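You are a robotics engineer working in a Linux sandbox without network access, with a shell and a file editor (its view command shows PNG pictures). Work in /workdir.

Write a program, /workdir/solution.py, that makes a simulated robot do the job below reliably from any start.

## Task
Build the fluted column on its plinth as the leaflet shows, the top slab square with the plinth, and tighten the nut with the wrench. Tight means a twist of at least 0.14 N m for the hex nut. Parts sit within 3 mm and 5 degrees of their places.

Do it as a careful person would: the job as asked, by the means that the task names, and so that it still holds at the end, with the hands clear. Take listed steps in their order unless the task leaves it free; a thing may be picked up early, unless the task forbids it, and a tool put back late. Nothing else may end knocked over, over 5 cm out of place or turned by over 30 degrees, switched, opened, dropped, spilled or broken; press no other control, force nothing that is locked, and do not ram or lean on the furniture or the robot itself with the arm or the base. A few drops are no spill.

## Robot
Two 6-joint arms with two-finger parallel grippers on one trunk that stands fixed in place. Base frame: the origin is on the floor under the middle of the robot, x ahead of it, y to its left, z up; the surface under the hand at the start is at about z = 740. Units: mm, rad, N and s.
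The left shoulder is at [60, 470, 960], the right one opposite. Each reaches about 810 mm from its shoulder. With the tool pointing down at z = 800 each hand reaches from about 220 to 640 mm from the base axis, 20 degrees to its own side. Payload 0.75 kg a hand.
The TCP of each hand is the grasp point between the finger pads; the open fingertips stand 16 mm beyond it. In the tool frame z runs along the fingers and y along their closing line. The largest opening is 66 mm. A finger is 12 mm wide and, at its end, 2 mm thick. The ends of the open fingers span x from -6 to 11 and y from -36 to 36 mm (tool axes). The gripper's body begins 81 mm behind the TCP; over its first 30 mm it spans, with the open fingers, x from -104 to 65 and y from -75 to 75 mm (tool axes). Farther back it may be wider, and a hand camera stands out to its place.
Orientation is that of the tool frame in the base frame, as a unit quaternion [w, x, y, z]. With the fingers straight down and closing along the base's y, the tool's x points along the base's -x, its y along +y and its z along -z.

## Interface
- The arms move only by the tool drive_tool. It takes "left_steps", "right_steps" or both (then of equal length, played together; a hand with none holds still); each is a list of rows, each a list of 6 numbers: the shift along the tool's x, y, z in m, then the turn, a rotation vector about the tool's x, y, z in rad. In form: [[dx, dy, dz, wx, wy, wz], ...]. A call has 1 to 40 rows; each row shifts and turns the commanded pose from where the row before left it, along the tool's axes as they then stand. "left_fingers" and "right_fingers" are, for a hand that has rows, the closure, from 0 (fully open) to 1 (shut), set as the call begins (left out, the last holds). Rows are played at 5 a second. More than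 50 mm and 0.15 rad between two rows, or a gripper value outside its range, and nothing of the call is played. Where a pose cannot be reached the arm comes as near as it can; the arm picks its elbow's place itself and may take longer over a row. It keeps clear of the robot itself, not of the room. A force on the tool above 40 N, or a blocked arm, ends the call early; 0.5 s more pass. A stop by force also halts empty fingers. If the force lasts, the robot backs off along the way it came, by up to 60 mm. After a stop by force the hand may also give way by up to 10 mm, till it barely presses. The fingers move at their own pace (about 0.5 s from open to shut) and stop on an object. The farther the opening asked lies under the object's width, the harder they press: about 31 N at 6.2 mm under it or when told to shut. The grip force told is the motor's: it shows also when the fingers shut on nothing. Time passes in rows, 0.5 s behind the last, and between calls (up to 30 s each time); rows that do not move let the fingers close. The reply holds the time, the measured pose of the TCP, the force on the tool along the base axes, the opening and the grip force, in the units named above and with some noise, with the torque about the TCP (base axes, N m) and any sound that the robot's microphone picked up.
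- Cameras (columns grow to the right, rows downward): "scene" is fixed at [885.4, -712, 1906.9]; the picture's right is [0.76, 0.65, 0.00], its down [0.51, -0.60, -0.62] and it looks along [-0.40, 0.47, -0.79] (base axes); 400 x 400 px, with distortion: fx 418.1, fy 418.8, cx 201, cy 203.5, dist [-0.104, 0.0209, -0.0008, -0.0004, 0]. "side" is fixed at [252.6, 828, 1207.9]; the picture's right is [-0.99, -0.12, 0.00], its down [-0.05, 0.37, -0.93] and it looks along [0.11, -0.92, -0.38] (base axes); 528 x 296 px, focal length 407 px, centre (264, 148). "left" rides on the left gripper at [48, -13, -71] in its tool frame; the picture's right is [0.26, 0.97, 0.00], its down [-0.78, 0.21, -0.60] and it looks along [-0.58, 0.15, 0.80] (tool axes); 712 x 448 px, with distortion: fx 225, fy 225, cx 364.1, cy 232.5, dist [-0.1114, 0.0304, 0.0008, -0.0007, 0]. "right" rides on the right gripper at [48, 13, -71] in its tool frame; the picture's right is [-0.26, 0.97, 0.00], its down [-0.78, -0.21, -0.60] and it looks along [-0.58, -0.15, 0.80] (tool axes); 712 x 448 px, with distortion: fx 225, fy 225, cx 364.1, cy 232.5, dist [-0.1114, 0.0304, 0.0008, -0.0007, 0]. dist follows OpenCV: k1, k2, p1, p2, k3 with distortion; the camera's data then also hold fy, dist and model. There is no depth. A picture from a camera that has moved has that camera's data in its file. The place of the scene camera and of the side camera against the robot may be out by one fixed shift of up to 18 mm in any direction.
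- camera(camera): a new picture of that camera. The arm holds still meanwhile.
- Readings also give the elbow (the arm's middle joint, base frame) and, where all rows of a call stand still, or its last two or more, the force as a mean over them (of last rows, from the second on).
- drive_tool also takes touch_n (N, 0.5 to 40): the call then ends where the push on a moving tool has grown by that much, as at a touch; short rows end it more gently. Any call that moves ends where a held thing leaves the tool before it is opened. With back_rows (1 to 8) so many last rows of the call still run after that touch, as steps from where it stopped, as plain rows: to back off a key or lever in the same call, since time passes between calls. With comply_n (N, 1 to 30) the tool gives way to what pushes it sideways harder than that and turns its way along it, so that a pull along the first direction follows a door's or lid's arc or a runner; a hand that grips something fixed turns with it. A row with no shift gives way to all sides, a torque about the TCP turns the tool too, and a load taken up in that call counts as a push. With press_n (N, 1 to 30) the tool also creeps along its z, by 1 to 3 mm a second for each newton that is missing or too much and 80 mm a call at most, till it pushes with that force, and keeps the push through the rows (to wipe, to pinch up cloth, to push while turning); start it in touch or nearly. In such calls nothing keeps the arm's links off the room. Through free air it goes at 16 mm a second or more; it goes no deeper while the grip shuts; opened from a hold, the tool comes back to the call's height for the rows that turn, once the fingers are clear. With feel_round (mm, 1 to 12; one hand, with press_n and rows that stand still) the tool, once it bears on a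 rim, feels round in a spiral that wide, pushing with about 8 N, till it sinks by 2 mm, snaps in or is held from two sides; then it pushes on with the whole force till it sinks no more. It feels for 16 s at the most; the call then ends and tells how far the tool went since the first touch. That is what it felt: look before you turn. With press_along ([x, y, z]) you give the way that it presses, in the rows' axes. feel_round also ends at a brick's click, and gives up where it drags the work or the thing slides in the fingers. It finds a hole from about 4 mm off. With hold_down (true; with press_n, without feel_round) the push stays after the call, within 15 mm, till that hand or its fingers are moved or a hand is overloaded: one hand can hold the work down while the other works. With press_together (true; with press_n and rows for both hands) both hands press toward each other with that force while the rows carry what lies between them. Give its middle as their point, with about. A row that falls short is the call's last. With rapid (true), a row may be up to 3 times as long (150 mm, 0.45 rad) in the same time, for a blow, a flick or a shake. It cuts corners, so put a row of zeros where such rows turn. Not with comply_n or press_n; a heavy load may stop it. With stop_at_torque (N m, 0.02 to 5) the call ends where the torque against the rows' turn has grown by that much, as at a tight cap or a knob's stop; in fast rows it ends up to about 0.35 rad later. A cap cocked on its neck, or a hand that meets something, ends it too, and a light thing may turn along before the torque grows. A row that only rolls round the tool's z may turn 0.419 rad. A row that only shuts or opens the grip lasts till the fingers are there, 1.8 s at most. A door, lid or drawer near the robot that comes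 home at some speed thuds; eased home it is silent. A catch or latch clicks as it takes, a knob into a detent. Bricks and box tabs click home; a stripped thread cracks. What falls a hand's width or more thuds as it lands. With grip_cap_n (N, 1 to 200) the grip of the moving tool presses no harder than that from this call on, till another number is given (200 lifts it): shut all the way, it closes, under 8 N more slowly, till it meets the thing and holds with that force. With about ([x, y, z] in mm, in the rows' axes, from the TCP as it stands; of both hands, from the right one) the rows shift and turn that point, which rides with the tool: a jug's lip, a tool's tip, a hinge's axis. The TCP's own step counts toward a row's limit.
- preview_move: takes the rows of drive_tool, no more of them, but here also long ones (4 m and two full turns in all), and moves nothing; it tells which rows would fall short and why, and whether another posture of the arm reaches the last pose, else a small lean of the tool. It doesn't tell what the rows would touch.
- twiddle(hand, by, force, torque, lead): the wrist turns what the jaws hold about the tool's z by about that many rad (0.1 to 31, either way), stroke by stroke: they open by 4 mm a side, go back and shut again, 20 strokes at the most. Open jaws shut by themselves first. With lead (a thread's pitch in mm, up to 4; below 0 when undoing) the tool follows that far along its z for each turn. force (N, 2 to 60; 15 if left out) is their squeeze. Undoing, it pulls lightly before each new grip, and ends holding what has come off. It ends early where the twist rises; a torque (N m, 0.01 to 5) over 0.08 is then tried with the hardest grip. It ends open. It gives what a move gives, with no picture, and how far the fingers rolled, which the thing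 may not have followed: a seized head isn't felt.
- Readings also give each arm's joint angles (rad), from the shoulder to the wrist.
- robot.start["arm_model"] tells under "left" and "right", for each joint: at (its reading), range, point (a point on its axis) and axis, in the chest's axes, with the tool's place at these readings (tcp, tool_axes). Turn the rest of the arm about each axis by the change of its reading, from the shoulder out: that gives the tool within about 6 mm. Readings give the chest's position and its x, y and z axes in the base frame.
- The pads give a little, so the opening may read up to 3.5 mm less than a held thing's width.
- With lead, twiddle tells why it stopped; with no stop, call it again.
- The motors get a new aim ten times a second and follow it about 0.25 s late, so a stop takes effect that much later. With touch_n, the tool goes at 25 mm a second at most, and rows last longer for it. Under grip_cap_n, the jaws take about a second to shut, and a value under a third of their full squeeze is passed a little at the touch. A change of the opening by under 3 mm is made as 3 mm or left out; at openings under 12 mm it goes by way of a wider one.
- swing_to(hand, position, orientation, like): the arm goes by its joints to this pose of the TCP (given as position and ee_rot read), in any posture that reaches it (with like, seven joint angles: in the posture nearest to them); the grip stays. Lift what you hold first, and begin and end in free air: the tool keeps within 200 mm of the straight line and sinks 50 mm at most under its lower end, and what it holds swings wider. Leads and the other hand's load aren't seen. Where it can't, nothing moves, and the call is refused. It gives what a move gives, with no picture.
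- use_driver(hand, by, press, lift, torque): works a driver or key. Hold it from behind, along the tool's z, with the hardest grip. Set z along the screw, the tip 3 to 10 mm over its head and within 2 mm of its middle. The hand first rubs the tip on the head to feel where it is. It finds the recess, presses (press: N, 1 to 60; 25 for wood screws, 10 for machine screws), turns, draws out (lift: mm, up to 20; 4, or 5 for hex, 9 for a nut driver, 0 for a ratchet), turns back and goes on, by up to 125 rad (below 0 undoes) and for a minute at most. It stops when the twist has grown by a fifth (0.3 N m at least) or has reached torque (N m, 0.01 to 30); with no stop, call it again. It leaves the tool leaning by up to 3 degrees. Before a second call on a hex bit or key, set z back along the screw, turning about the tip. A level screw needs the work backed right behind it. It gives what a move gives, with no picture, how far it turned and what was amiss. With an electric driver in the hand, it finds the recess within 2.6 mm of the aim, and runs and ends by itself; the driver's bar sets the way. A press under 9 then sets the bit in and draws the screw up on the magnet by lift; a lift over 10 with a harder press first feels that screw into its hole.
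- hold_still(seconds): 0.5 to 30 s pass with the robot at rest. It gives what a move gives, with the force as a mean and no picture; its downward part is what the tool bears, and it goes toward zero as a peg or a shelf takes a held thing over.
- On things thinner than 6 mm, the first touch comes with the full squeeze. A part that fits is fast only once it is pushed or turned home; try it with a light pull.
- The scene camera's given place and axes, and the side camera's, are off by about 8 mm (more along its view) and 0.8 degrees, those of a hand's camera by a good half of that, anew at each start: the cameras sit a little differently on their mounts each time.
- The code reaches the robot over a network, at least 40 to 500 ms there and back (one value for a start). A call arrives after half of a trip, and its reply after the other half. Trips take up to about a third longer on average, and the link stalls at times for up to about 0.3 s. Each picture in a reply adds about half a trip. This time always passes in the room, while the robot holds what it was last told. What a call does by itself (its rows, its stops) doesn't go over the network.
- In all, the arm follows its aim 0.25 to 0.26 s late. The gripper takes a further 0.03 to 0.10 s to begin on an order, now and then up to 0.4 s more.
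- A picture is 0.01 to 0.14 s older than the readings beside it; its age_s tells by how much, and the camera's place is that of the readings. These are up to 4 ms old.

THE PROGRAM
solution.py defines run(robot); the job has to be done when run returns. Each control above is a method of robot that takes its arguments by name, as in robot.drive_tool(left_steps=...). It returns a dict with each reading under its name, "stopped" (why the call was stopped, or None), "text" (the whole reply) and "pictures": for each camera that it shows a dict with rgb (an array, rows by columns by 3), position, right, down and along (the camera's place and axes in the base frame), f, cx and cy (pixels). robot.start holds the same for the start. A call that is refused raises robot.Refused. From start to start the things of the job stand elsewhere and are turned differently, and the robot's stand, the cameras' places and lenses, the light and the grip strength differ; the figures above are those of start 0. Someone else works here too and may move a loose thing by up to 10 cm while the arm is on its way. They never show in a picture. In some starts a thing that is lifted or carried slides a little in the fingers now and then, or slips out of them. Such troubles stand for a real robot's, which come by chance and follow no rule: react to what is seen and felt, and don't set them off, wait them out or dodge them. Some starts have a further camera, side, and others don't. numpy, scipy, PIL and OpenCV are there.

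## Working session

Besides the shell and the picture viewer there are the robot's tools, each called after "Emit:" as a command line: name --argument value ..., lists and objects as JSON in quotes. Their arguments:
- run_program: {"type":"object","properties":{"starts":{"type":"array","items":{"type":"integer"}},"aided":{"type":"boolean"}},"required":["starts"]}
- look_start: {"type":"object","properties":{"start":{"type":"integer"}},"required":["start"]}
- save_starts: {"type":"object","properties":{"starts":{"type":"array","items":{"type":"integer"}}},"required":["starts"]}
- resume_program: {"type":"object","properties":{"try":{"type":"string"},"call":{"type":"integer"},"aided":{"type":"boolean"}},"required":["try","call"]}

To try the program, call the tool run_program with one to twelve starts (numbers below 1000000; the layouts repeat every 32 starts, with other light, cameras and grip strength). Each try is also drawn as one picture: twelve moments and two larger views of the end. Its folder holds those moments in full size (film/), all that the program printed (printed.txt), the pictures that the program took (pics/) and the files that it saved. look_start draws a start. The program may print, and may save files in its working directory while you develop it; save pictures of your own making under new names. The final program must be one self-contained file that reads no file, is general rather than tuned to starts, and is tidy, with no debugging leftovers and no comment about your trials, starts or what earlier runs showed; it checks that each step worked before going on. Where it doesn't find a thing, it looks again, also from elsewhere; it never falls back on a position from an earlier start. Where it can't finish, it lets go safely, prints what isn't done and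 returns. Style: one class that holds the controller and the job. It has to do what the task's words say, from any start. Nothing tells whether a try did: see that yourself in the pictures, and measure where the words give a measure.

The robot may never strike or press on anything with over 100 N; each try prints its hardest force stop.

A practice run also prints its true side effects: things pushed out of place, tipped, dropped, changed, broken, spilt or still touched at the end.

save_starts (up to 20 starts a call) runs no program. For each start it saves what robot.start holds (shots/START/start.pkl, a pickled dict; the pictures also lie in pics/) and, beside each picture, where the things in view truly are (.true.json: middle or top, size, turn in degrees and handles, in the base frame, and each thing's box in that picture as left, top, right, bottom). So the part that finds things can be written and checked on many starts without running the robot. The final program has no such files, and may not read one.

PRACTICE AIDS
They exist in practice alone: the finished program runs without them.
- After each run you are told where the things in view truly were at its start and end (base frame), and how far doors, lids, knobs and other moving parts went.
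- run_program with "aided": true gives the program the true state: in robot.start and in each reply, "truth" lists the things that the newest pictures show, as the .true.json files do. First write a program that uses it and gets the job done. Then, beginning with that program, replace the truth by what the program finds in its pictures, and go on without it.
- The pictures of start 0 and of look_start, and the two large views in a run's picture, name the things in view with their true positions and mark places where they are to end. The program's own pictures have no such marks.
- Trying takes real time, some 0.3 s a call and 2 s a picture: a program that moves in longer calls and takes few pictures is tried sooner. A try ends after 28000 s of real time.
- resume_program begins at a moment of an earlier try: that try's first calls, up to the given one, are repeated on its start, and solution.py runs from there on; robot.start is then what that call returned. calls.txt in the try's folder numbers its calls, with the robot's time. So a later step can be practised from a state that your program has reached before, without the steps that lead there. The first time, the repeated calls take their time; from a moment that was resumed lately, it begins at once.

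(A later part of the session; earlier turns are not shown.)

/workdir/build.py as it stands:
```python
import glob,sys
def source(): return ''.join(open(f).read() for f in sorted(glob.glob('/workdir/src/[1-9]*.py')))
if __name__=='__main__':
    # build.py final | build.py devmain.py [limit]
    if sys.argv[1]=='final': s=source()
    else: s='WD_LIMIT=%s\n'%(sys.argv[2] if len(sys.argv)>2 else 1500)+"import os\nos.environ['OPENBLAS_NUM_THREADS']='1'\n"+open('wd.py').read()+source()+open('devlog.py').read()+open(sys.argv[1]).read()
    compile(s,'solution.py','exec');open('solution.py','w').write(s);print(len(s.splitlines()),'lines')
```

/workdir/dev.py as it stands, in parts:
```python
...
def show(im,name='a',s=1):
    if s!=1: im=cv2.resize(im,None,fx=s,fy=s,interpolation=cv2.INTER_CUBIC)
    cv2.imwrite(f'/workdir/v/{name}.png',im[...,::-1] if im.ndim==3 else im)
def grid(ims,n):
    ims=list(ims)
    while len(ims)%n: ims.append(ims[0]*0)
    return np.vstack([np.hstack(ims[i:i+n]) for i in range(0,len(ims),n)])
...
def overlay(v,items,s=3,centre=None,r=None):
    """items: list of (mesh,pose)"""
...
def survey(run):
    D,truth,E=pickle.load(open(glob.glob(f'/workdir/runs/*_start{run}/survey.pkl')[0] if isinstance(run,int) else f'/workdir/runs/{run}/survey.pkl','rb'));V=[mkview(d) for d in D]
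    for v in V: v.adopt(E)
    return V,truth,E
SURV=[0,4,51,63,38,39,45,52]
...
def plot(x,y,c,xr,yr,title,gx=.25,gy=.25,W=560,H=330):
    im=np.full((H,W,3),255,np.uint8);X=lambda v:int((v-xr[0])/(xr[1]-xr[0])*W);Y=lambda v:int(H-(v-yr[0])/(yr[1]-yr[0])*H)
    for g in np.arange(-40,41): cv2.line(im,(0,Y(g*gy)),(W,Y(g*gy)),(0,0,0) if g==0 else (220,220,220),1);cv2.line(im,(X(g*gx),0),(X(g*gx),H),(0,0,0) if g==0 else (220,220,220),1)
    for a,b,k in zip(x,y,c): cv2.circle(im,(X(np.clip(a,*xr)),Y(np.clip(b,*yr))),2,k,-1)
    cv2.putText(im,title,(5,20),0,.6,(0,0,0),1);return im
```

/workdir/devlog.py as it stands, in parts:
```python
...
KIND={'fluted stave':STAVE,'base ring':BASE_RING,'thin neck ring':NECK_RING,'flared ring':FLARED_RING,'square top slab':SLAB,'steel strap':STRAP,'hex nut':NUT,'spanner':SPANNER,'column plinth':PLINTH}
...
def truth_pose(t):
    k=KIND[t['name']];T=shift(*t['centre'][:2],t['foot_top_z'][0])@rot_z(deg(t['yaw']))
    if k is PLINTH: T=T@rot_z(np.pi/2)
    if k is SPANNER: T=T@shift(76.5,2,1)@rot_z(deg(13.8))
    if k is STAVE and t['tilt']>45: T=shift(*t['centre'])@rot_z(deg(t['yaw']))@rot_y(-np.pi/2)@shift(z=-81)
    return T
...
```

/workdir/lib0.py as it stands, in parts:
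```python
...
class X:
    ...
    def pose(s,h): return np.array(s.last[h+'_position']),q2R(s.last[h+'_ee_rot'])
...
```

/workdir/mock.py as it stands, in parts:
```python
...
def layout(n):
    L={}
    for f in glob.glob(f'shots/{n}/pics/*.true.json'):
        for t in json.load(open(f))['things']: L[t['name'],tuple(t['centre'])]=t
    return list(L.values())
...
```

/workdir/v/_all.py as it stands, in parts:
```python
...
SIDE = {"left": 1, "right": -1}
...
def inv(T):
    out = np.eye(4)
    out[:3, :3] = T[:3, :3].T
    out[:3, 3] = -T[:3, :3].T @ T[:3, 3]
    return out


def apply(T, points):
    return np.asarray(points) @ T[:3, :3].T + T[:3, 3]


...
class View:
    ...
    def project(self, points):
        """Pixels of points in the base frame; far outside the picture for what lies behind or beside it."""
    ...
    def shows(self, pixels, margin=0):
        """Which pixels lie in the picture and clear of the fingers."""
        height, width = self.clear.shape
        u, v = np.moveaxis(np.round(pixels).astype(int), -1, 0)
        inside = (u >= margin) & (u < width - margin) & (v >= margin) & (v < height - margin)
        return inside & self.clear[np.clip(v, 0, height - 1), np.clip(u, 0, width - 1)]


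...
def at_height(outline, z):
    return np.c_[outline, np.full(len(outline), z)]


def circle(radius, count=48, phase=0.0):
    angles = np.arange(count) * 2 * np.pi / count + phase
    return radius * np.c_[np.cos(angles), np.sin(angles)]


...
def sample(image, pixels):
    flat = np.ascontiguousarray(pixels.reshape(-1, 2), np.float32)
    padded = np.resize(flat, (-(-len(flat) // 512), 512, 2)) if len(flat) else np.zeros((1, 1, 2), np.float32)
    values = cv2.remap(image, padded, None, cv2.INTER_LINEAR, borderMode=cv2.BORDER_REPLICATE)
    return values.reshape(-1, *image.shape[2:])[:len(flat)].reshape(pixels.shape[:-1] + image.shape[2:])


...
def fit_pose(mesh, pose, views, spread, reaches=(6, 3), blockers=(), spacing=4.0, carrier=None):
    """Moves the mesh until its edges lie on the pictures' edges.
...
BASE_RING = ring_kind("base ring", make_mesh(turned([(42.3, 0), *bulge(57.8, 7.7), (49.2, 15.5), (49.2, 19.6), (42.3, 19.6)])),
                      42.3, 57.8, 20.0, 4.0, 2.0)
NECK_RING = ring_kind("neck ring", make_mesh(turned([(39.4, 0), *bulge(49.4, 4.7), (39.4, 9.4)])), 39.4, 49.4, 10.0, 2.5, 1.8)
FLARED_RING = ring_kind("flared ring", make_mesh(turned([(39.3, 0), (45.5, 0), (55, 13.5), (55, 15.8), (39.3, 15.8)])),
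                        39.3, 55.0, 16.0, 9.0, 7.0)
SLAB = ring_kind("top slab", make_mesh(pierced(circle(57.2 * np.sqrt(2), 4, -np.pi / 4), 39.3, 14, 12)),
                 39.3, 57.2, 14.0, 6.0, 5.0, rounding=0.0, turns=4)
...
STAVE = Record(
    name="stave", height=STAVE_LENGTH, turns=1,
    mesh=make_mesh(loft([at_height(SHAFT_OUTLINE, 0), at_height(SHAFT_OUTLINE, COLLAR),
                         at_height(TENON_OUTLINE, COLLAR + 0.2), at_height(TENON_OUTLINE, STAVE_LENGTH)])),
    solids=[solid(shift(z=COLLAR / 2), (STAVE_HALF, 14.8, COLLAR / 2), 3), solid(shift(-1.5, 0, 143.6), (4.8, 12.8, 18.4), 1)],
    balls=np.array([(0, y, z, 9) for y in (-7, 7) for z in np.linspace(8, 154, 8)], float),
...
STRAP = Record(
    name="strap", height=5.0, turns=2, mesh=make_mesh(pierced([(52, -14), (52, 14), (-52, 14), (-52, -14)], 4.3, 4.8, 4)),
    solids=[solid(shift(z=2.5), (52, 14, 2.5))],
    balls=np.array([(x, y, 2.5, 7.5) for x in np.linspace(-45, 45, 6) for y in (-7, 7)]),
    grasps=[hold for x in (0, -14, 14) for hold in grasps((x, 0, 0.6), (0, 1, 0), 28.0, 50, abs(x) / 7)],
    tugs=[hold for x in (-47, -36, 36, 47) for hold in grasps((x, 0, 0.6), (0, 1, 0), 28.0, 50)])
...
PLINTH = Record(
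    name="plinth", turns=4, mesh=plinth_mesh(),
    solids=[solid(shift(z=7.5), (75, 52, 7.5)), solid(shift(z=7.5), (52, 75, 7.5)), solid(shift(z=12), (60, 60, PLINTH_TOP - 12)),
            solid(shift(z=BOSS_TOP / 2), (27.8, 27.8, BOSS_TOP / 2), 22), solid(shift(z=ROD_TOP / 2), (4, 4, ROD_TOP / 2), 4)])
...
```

View /workdir/v/a.png

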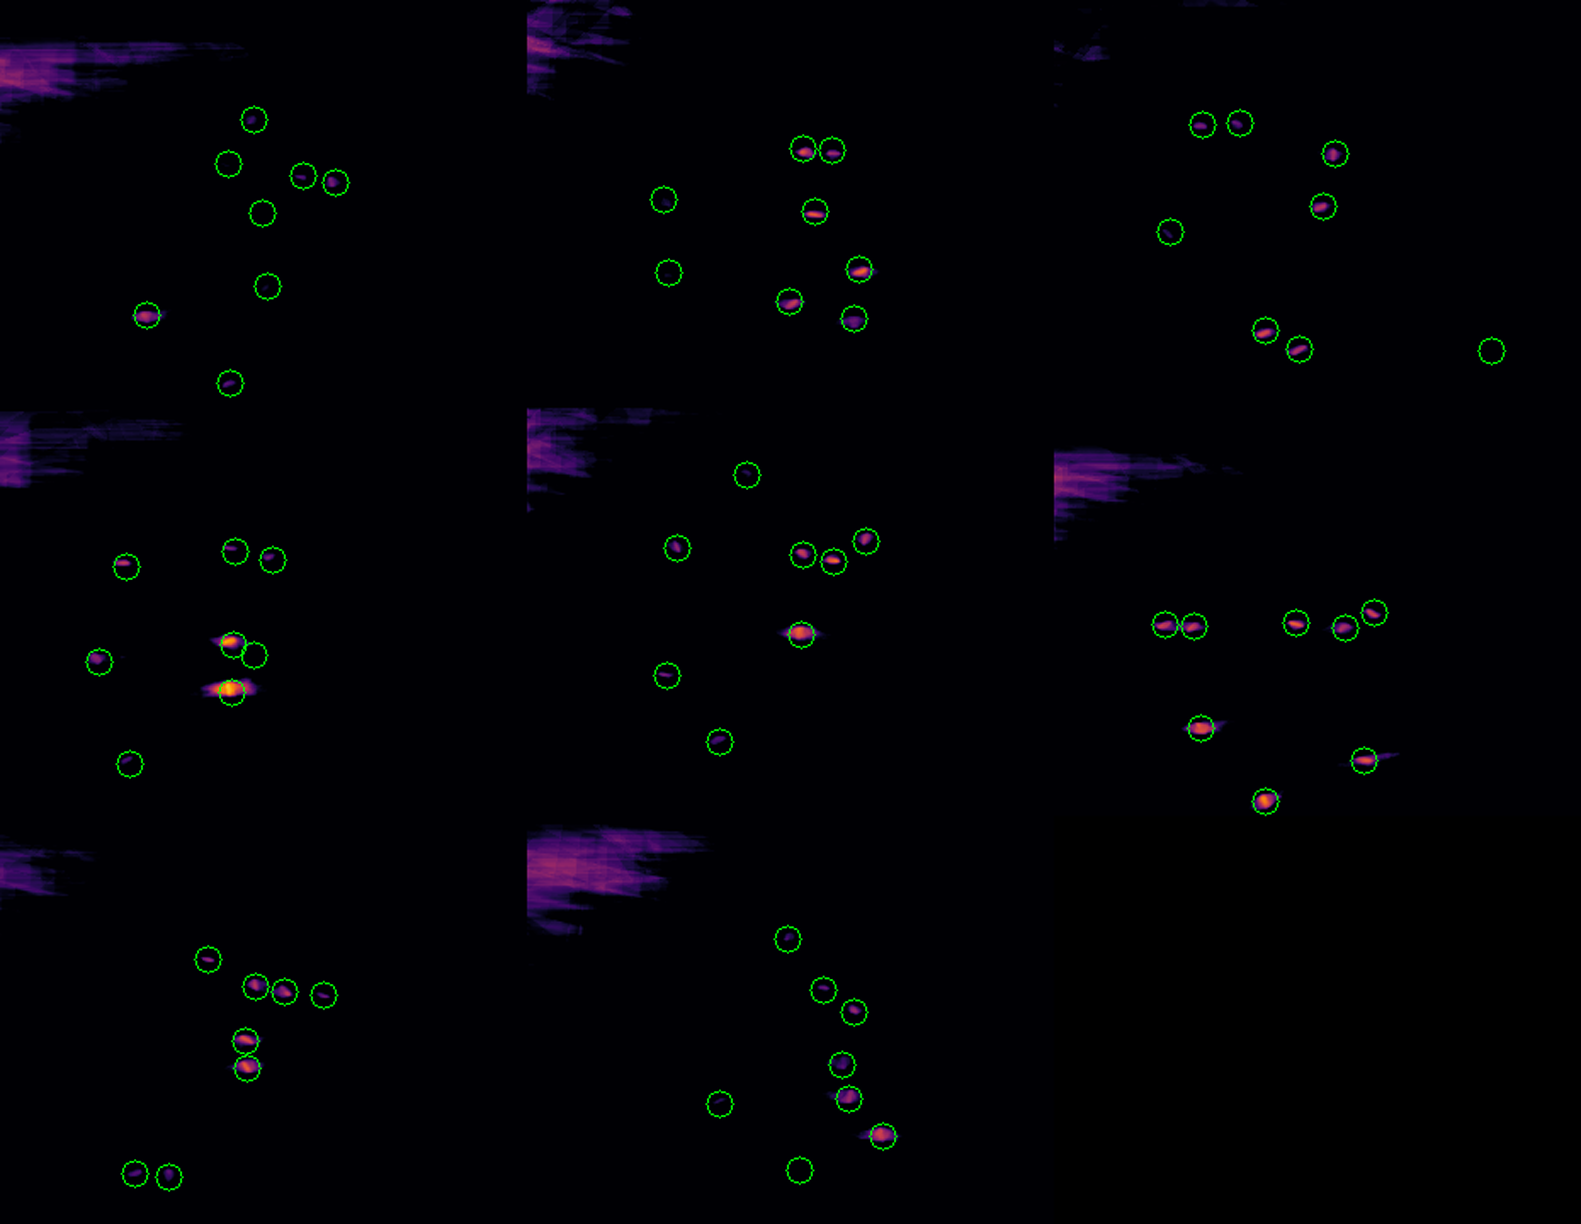

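```bash
cd /workdir && cat > t48.py <<'E'
from dev import *
exec(open('devlog.py').read())
ims=[]
for n in SURV[:6]:
    V,truth,E=survey(n)
    T=[t for t in truth if t['name']=='column plinth'][0];P=truth_pose(T);f=fit_pose(PLINTH.mesh,P,V,[4,4,1.5,.001,.001,.1],(6,3,2));G=f.pose@inv(P)
    for h in SIDE:
        x=[];y=[];c=[]
        def add(pts,col,keep=200):
            t=np.vstack([sample(v.tones,v.project(pts)[v.shows(v.project(pts))]) for v in V if v.hand==h]);t=t[np.random.permutation(len(t))[:keep]]
            x.extend(t[:,1]);y.extend(t[:,2]);c.extend([col]*len(t))
        add(apply(f.pose,[(a,b,0) for a in range(-200,100,30) for b in (480,520,560,-570)]),(0,160,0),300)
        for t in truth:
            k=KIND[t['name']];T=G@truth_pose(t)
            if k is STAVE: add(apply(T,[(0,0,z) for z in range(20,150,10)]),(200,120,0),40)
            if k in(BASE_RING,FLARED_RING): add(apply(T,at_height(circle(48,20),13)),(255,0,0),60)
            if k is NECK_RING: add(apply(T,at_height(circle(44,20),7)),(0,0,0),60)
            if k is SLAB: add(apply(T,at_height(circle(60,4,np.pi/4),14)),(255,220,0),60)
            if k is STRAP: add(apply(T,[(a,0,5) for a in (-40,-30,-20,20,30,40)]),(0,0,255),60)
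        ims.append(plot(x,y,c,(-.5,1.2),(-.2,.7),'%d %s'%(n,h),.1,.1,400,260))
show(grid(ims,4))
E
python3 t48.py
```

```text
Traceback (most recent call last):
  File "/workdir/t48.py", line 14, in <module>
    k=KIND[t['name']];T=G@truth_pose(t)
      ~~~~^^^^^^^^^^^
KeyError: 'column leaflet'
```

View /workdir/v/a.png

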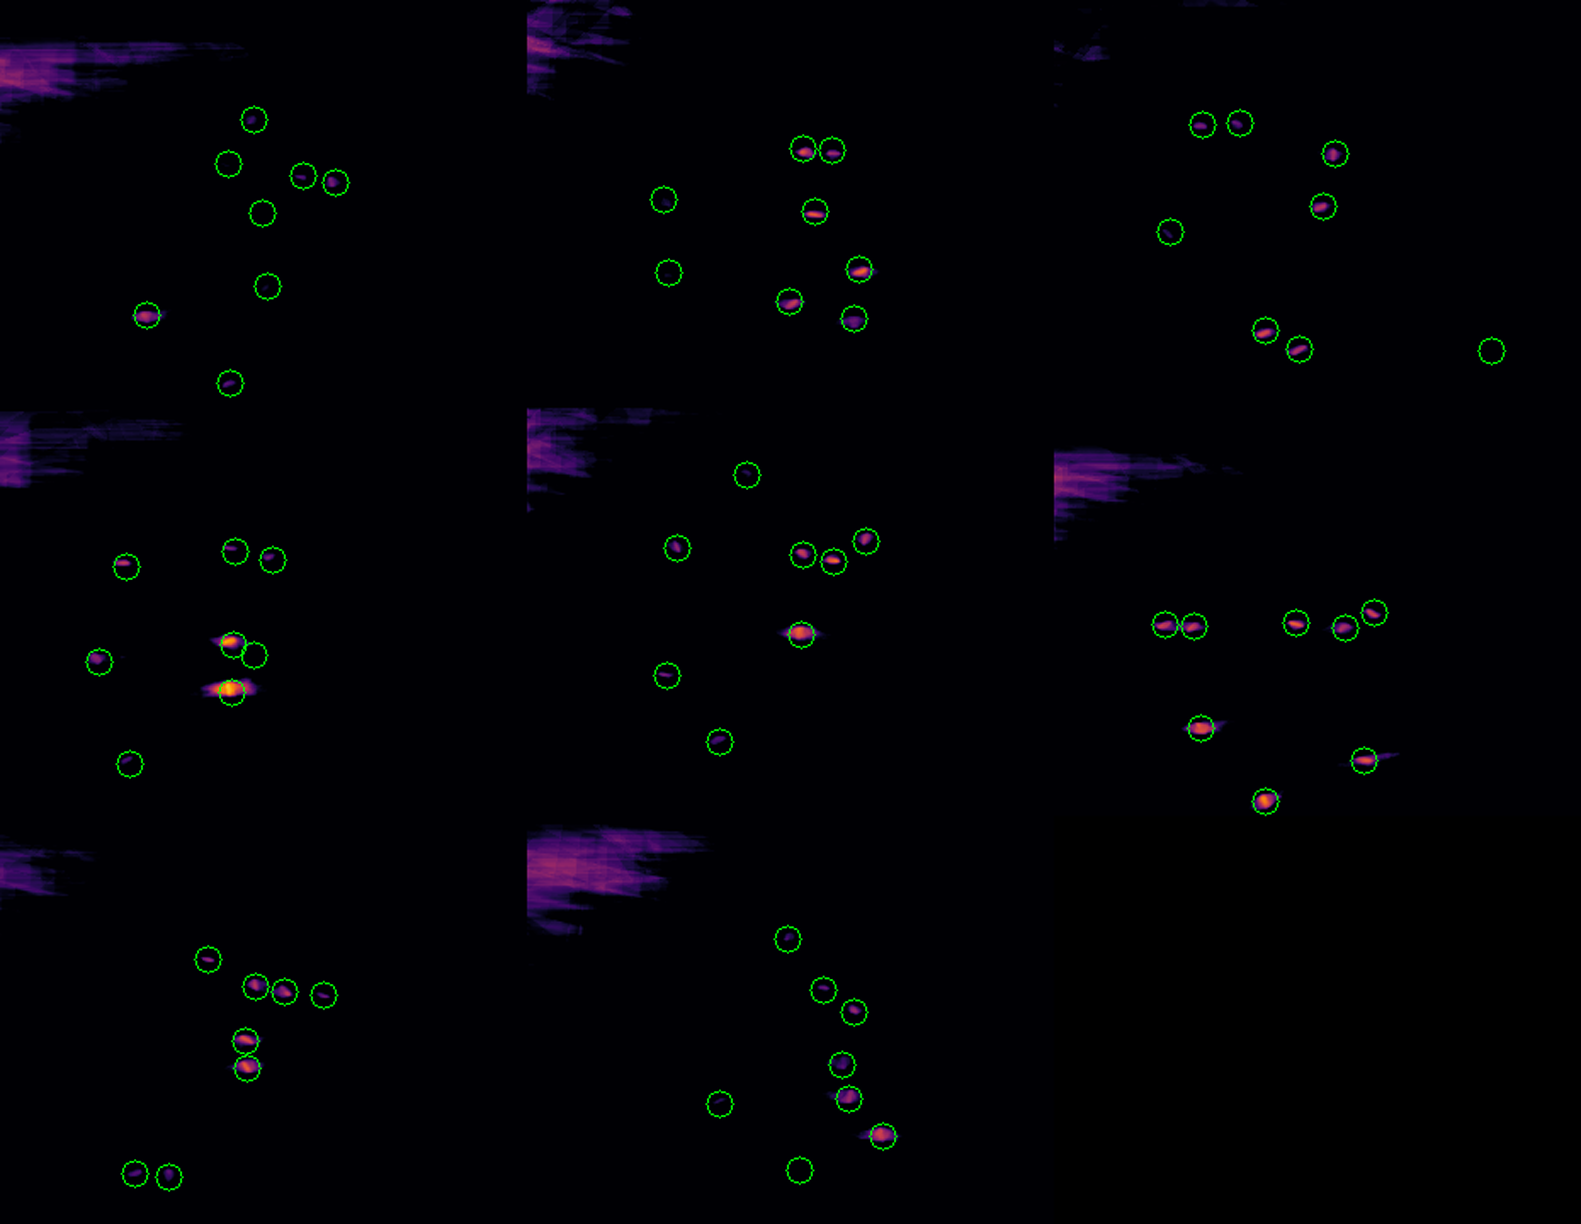

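```bash
cd /workdir && sed -i "s/^        for t in truth:/        for t in [t for t in truth if t['name'] in KIND]:/" t48.py && python3 t48.py && python3 - <<'E'
exec(open('/workdir/dev.py').read())
for n in SURV:
    V,truth,E=survey(n);print(n,len(V),[t for t in truth if 'leaflet' in t['name'] or 'rack' in t['name']],len(truth))
E
ls runs/009_start43 runs/009_start49
```

```text
0 20 [] 16
4 20 [] 16
51 20 [] 16
63 20 [] 16
38 20 [] 16
39 20 [{'name': 'column leaflet', 'centre': [726.0, -156.0, 873.0], 'size': [420.0, 193.0, 265.0], 'yaw': -86.0, 'tilt': 0, 'foot_top_z': [740.0, 1005.0]}] 16
45 20 [] 16
52 20 [] 16
runs/009_start43:
calls.txt
film
film.png
pics
printed.txt
solution.py

runs/009_start49:
calls.txt
film
film.png
pics
printed.txt
solution.py
```

View /workdir/v/a.png

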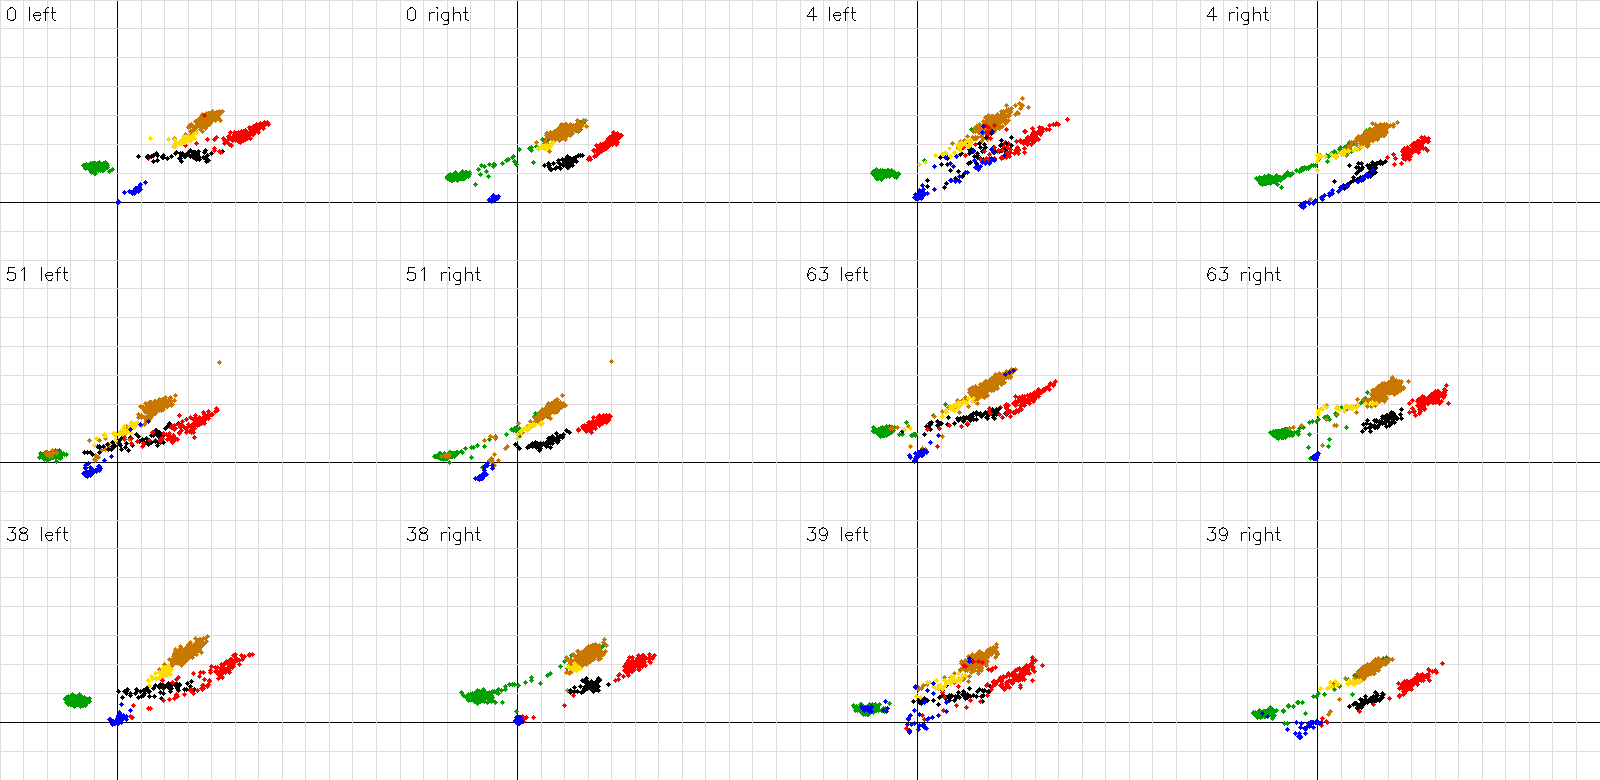

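```bash
cd /workdir && tail -5 runs/009_start43/printed.txt | cut -c1-300; tail -3 runs/009_start49/printed.txt| cut -c1-300; cat > t49.py <<'E'
from dev import *
exec(open('devlog.py').read())
ims=[]
for n in SURV:
    V,truth,E=survey(n)
    T=[t for t in truth if t['name']=='column plinth'][0];P=truth_pose(T);f=fit_pose(PLINTH.mesh,P,V,[4,4,1.5,.001,.001,.1],(6,3,2));G=f.pose@inv(P)
    t=[t for t in truth if t['name']=='hex nut']
    if not t: continue
    t=t[0];c=apply(G,t['centre']);print(n,np.array(t['centre'])-T['centre'],t['tilt'],t['foot_top_z'])
    W=sorted([v for v in V if v.shows(v.project(c),20)],key=lambda v:np.linalg.norm(v.eye-c))[:7]
    row=[overlay(v,[],4,c,22) for v in W];row+=[row[0]*0]*(7-len(row));ims+=row
show(grid(ims,7))
E
python3 t49.py; python3 - <<'E'
exec(open('/workdir/mock.py').read())
for n in range(32):
    L=layout(n);P=[t for t in L if t['name']=='column plinth'][0]['centre']
    print(n,[(t['name'][:5],(np.array(t['centre'])-P)[:2].tolist(),t['foot_top_z'],t['yaw'],t['tilt']) for t in L if t['name'] in('hex nut','spanner')])
E
```

```text
    self.slide(hand, shift(z=max(1075 - self.tool(hand)[2, 3], 5)) @ self.tool(hand), speed=25)
    ~~~~~~~~~~^^^^^^^^^^^^^^^^^^^^^^^^^^^^^^^^^^^^^^^^^^^^^^^^^^^^^^^^^^^^^^^^^^^^^^^^^^^^^^^^^
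  File "solution.py", line 954, in slide
    raise Trouble(f"the {hand} arm cannot reach that far")
<run_path>.Trouble: the right arm cannot reach that far
  File "solution.py", line 954, in slide
    raise Trouble(f"the {hand} arm cannot reach that far")
<run_path>.Trouble: the right arm cannot reach that far
0 [-119.  -33.  -97.] 0 [745.0, 751.0]
4 [-138.  -34.  -97.] 0 [745.0, 751.0]
51 [-125.   -2.  -97.] 0 [745.0, 751.0]
63 [-127.  -33.  -97.] 0 [745.0, 751.0]
38 [-127.  -18.  -97.] 0 [745.0, 751.0]
39 [-129.  -45.  -85.] 2 [757.0, 764.0]
45 [-134.  -24.  -97.] 0 [745.0, 751.0]
52 [-130.  -45.  -85.] 0 [757.0, 763.0]
0 [('hex n', [-119.0, -33.0], [745.0, 751.0], -85.0, 0), ('spann', [-180.0, 50.0], [754.0, 764.0], -90.0, 2)]
1 [('hex n', [-119.0, -46.0], [744.0, 761.0], -90.0, 57), ('spann', [-180.0, 50.0], [754.0, 764.0], -90.0, 2)]
2 [('hex n', [-121.0, -33.0], [745.0, 751.0], -88.0, 0), ('spann', [-180.0, 50.0], [754.0, 764.0], -90.0, 2)]
3 [('hex n', [-125.0, -31.0], [745.0, 751.0], -94.0, 0), ('spann', [-180.0, 50.0], [754.0, 764.0], -90.0, 2)]
4 [('hex n', [-138.0, -34.0], [745.0, 751.0], -94.0, 0), ('spann', [-180.0, 50.0], [754.0, 764.0], -90.0, 2)]
5 [('hex n', [-125.0, -29.0], [745.0, 751.0], -69.0, 0), ('spann', [-180.0, 50.0], [754.0, 764.0], -90.0, 2)]
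6 [('hex n', [-127.0, -18.0], [745.0, 751.0], -80.0, 0), ('spann', [-180.0, 50.0], [754.0, 764.0], -90.0, 2)]
7 [('hex n', [-129.0, -45.0], [757.0, 764.0], -99.0, 2), ('spann', [-180.0, 50.0], [754.0, 764.0], -90.0, 2)]
8 [('hex n', [-120.0, -24.0], [745.0, 751.0], -86.0, 0), ('spann', [-180.0, 50.0], [754.0, 764.0], -90.0, 2)]
9 [('hex n', [-136.0, -18.0], [745.0, 751.0], -92.0, 0), ('spann', [-180.0, 50.0], [754.0, 764.0], -90.0, 2)]
10 [('hex n', [-140.0, -25.0], [745.0, 751.0], -101.0, 0), ('spann', [-180.0, 50.0], [754.0, 764.0], -90.0, 2)]
11 [('hex n', [-122.0, -34.0], [745.0, 751.0], -95.0, 0), ('spann', [-170.0, 54.0], [754.0, 764.0], -90.0, 2)]
12 [('hex n', [-132.0, 53.0], [745.0, 751.0], -111.0, 0), ('spann', [-180.0, 50.0], [754.0, 764.0], -90.0, 2)]
13 [('hex n', [-134.0, -24.0], [745.0, 751.0], -81.0, 0), ('spann', [-180.0, 50.0], [754.0, 764.0], -90.0, 2)]
14 [('hex n', [-138.0, 45.0], [745.0, 751.0], -107.0, 0), ('spann', [-180.0, 50.0], [754.0, 764.0], -90.0, 2)]
15 [('hex n', [-122.0, -4.0], [745.0, 751.0], -89.0, 0), ('spann', [-173.0, 51.0], [754.0, 764.0], -89.0, 2)]
16 [('hex n', [-127.0, 58.0], [745.0, 751.0], -66.0, 0), ('spann', [-180.0, 50.0], [754.0, 764.0], -90.0, 2)]
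17 [('hex n', [-127.0, -34.0], [745.0, 759.0], -106.0, 51), ('spann', [-173.0, 33.0], [754.0, 764.0], -88.0, 2)]
18 [('hex n', [-130.0, 53.0], [745.0, 751.0], -92.0, 0), ('spann', [-180.0, 50.0], [754.0, 764.0], -90.0, 2)]
19 [('hex n', [-125.0, -2.0], [745.0, 751.0], -91.0, 0), ('spann', [-180.0, 50.0], [754.0, 764.0], -90.0, 2)]
20 [('hex n', [-130.0, -45.0], [757.0, 763.0], -90.0, 0)]
21 [('hex n', [-171.0, -47.0], [745.0, 751.0], -86.0, 0), ('spann', [-163.0, 65.0], [754.0, 764.0], -91.0, 0)]
22 [('hex n', [-142.0, -43.0], [744.0, 760.0], -93.0, 41), ('spann', [-180.0, 50.0], [754.0, 764.0], -90.0, 2)]
23 [('hex n', [-143.0, -46.0], [745.0, 751.0], -94.0, 0), ('spann', [-162.0, 65.0], [754.0, 764.0], -90.0, 0)]
24 [('hex n', [-120.0, -17.0], [745.0, 751.0], -84.0, 0), ('spann', [-180.0, 50.0], [754.0, 764.0], -90.0, 2)]
25 [('hex n', [-142.0, -23.0], [745.0, 751.0], -96.0, 0), ('spann', [-180.0, 50.0], [754.0, 764.0], -90.0, 2)]
26 [('hex n', [-119.0, -32.0], [745.0, 751.0], -85.0, 0), ('spann', [-180.0, 50.0], [754.0, 764.0], -90.0, 2)]
27 [('hex n', [-128.0, -33.0], [745.0, 751.0], -81.0, 0), ('spann', [-180.0, 50.0], [754.0, 764.0], -90.0, 2)]
28 [('hex n', [-130.0, -45.0], [757.0, 763.0], -90.0, 0), ('spann', [-180.0, 50.0], [754.0, 764.0], -90.0, 2)]
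29 [('hex n', [-139.0, -35.0], [745.0, 751.0], -89.0, 0), ('spann', [-180.0, 50.0], [754.0, 764.0], -90.0, 2)]
30 [('hex n', [-132.0, -30.0], [745.0, 751.0], -86.0, 0), ('spann', [-178.0, 49.0], [754.0, 764.0], -90.0, 2)]
31 [('hex n', [-127.0, -33.0], [745.0, 751.0], -85.0, 0), ('spann', [-182.0, 54.0], [754.0, 764.0], -89.0, 2)]
```

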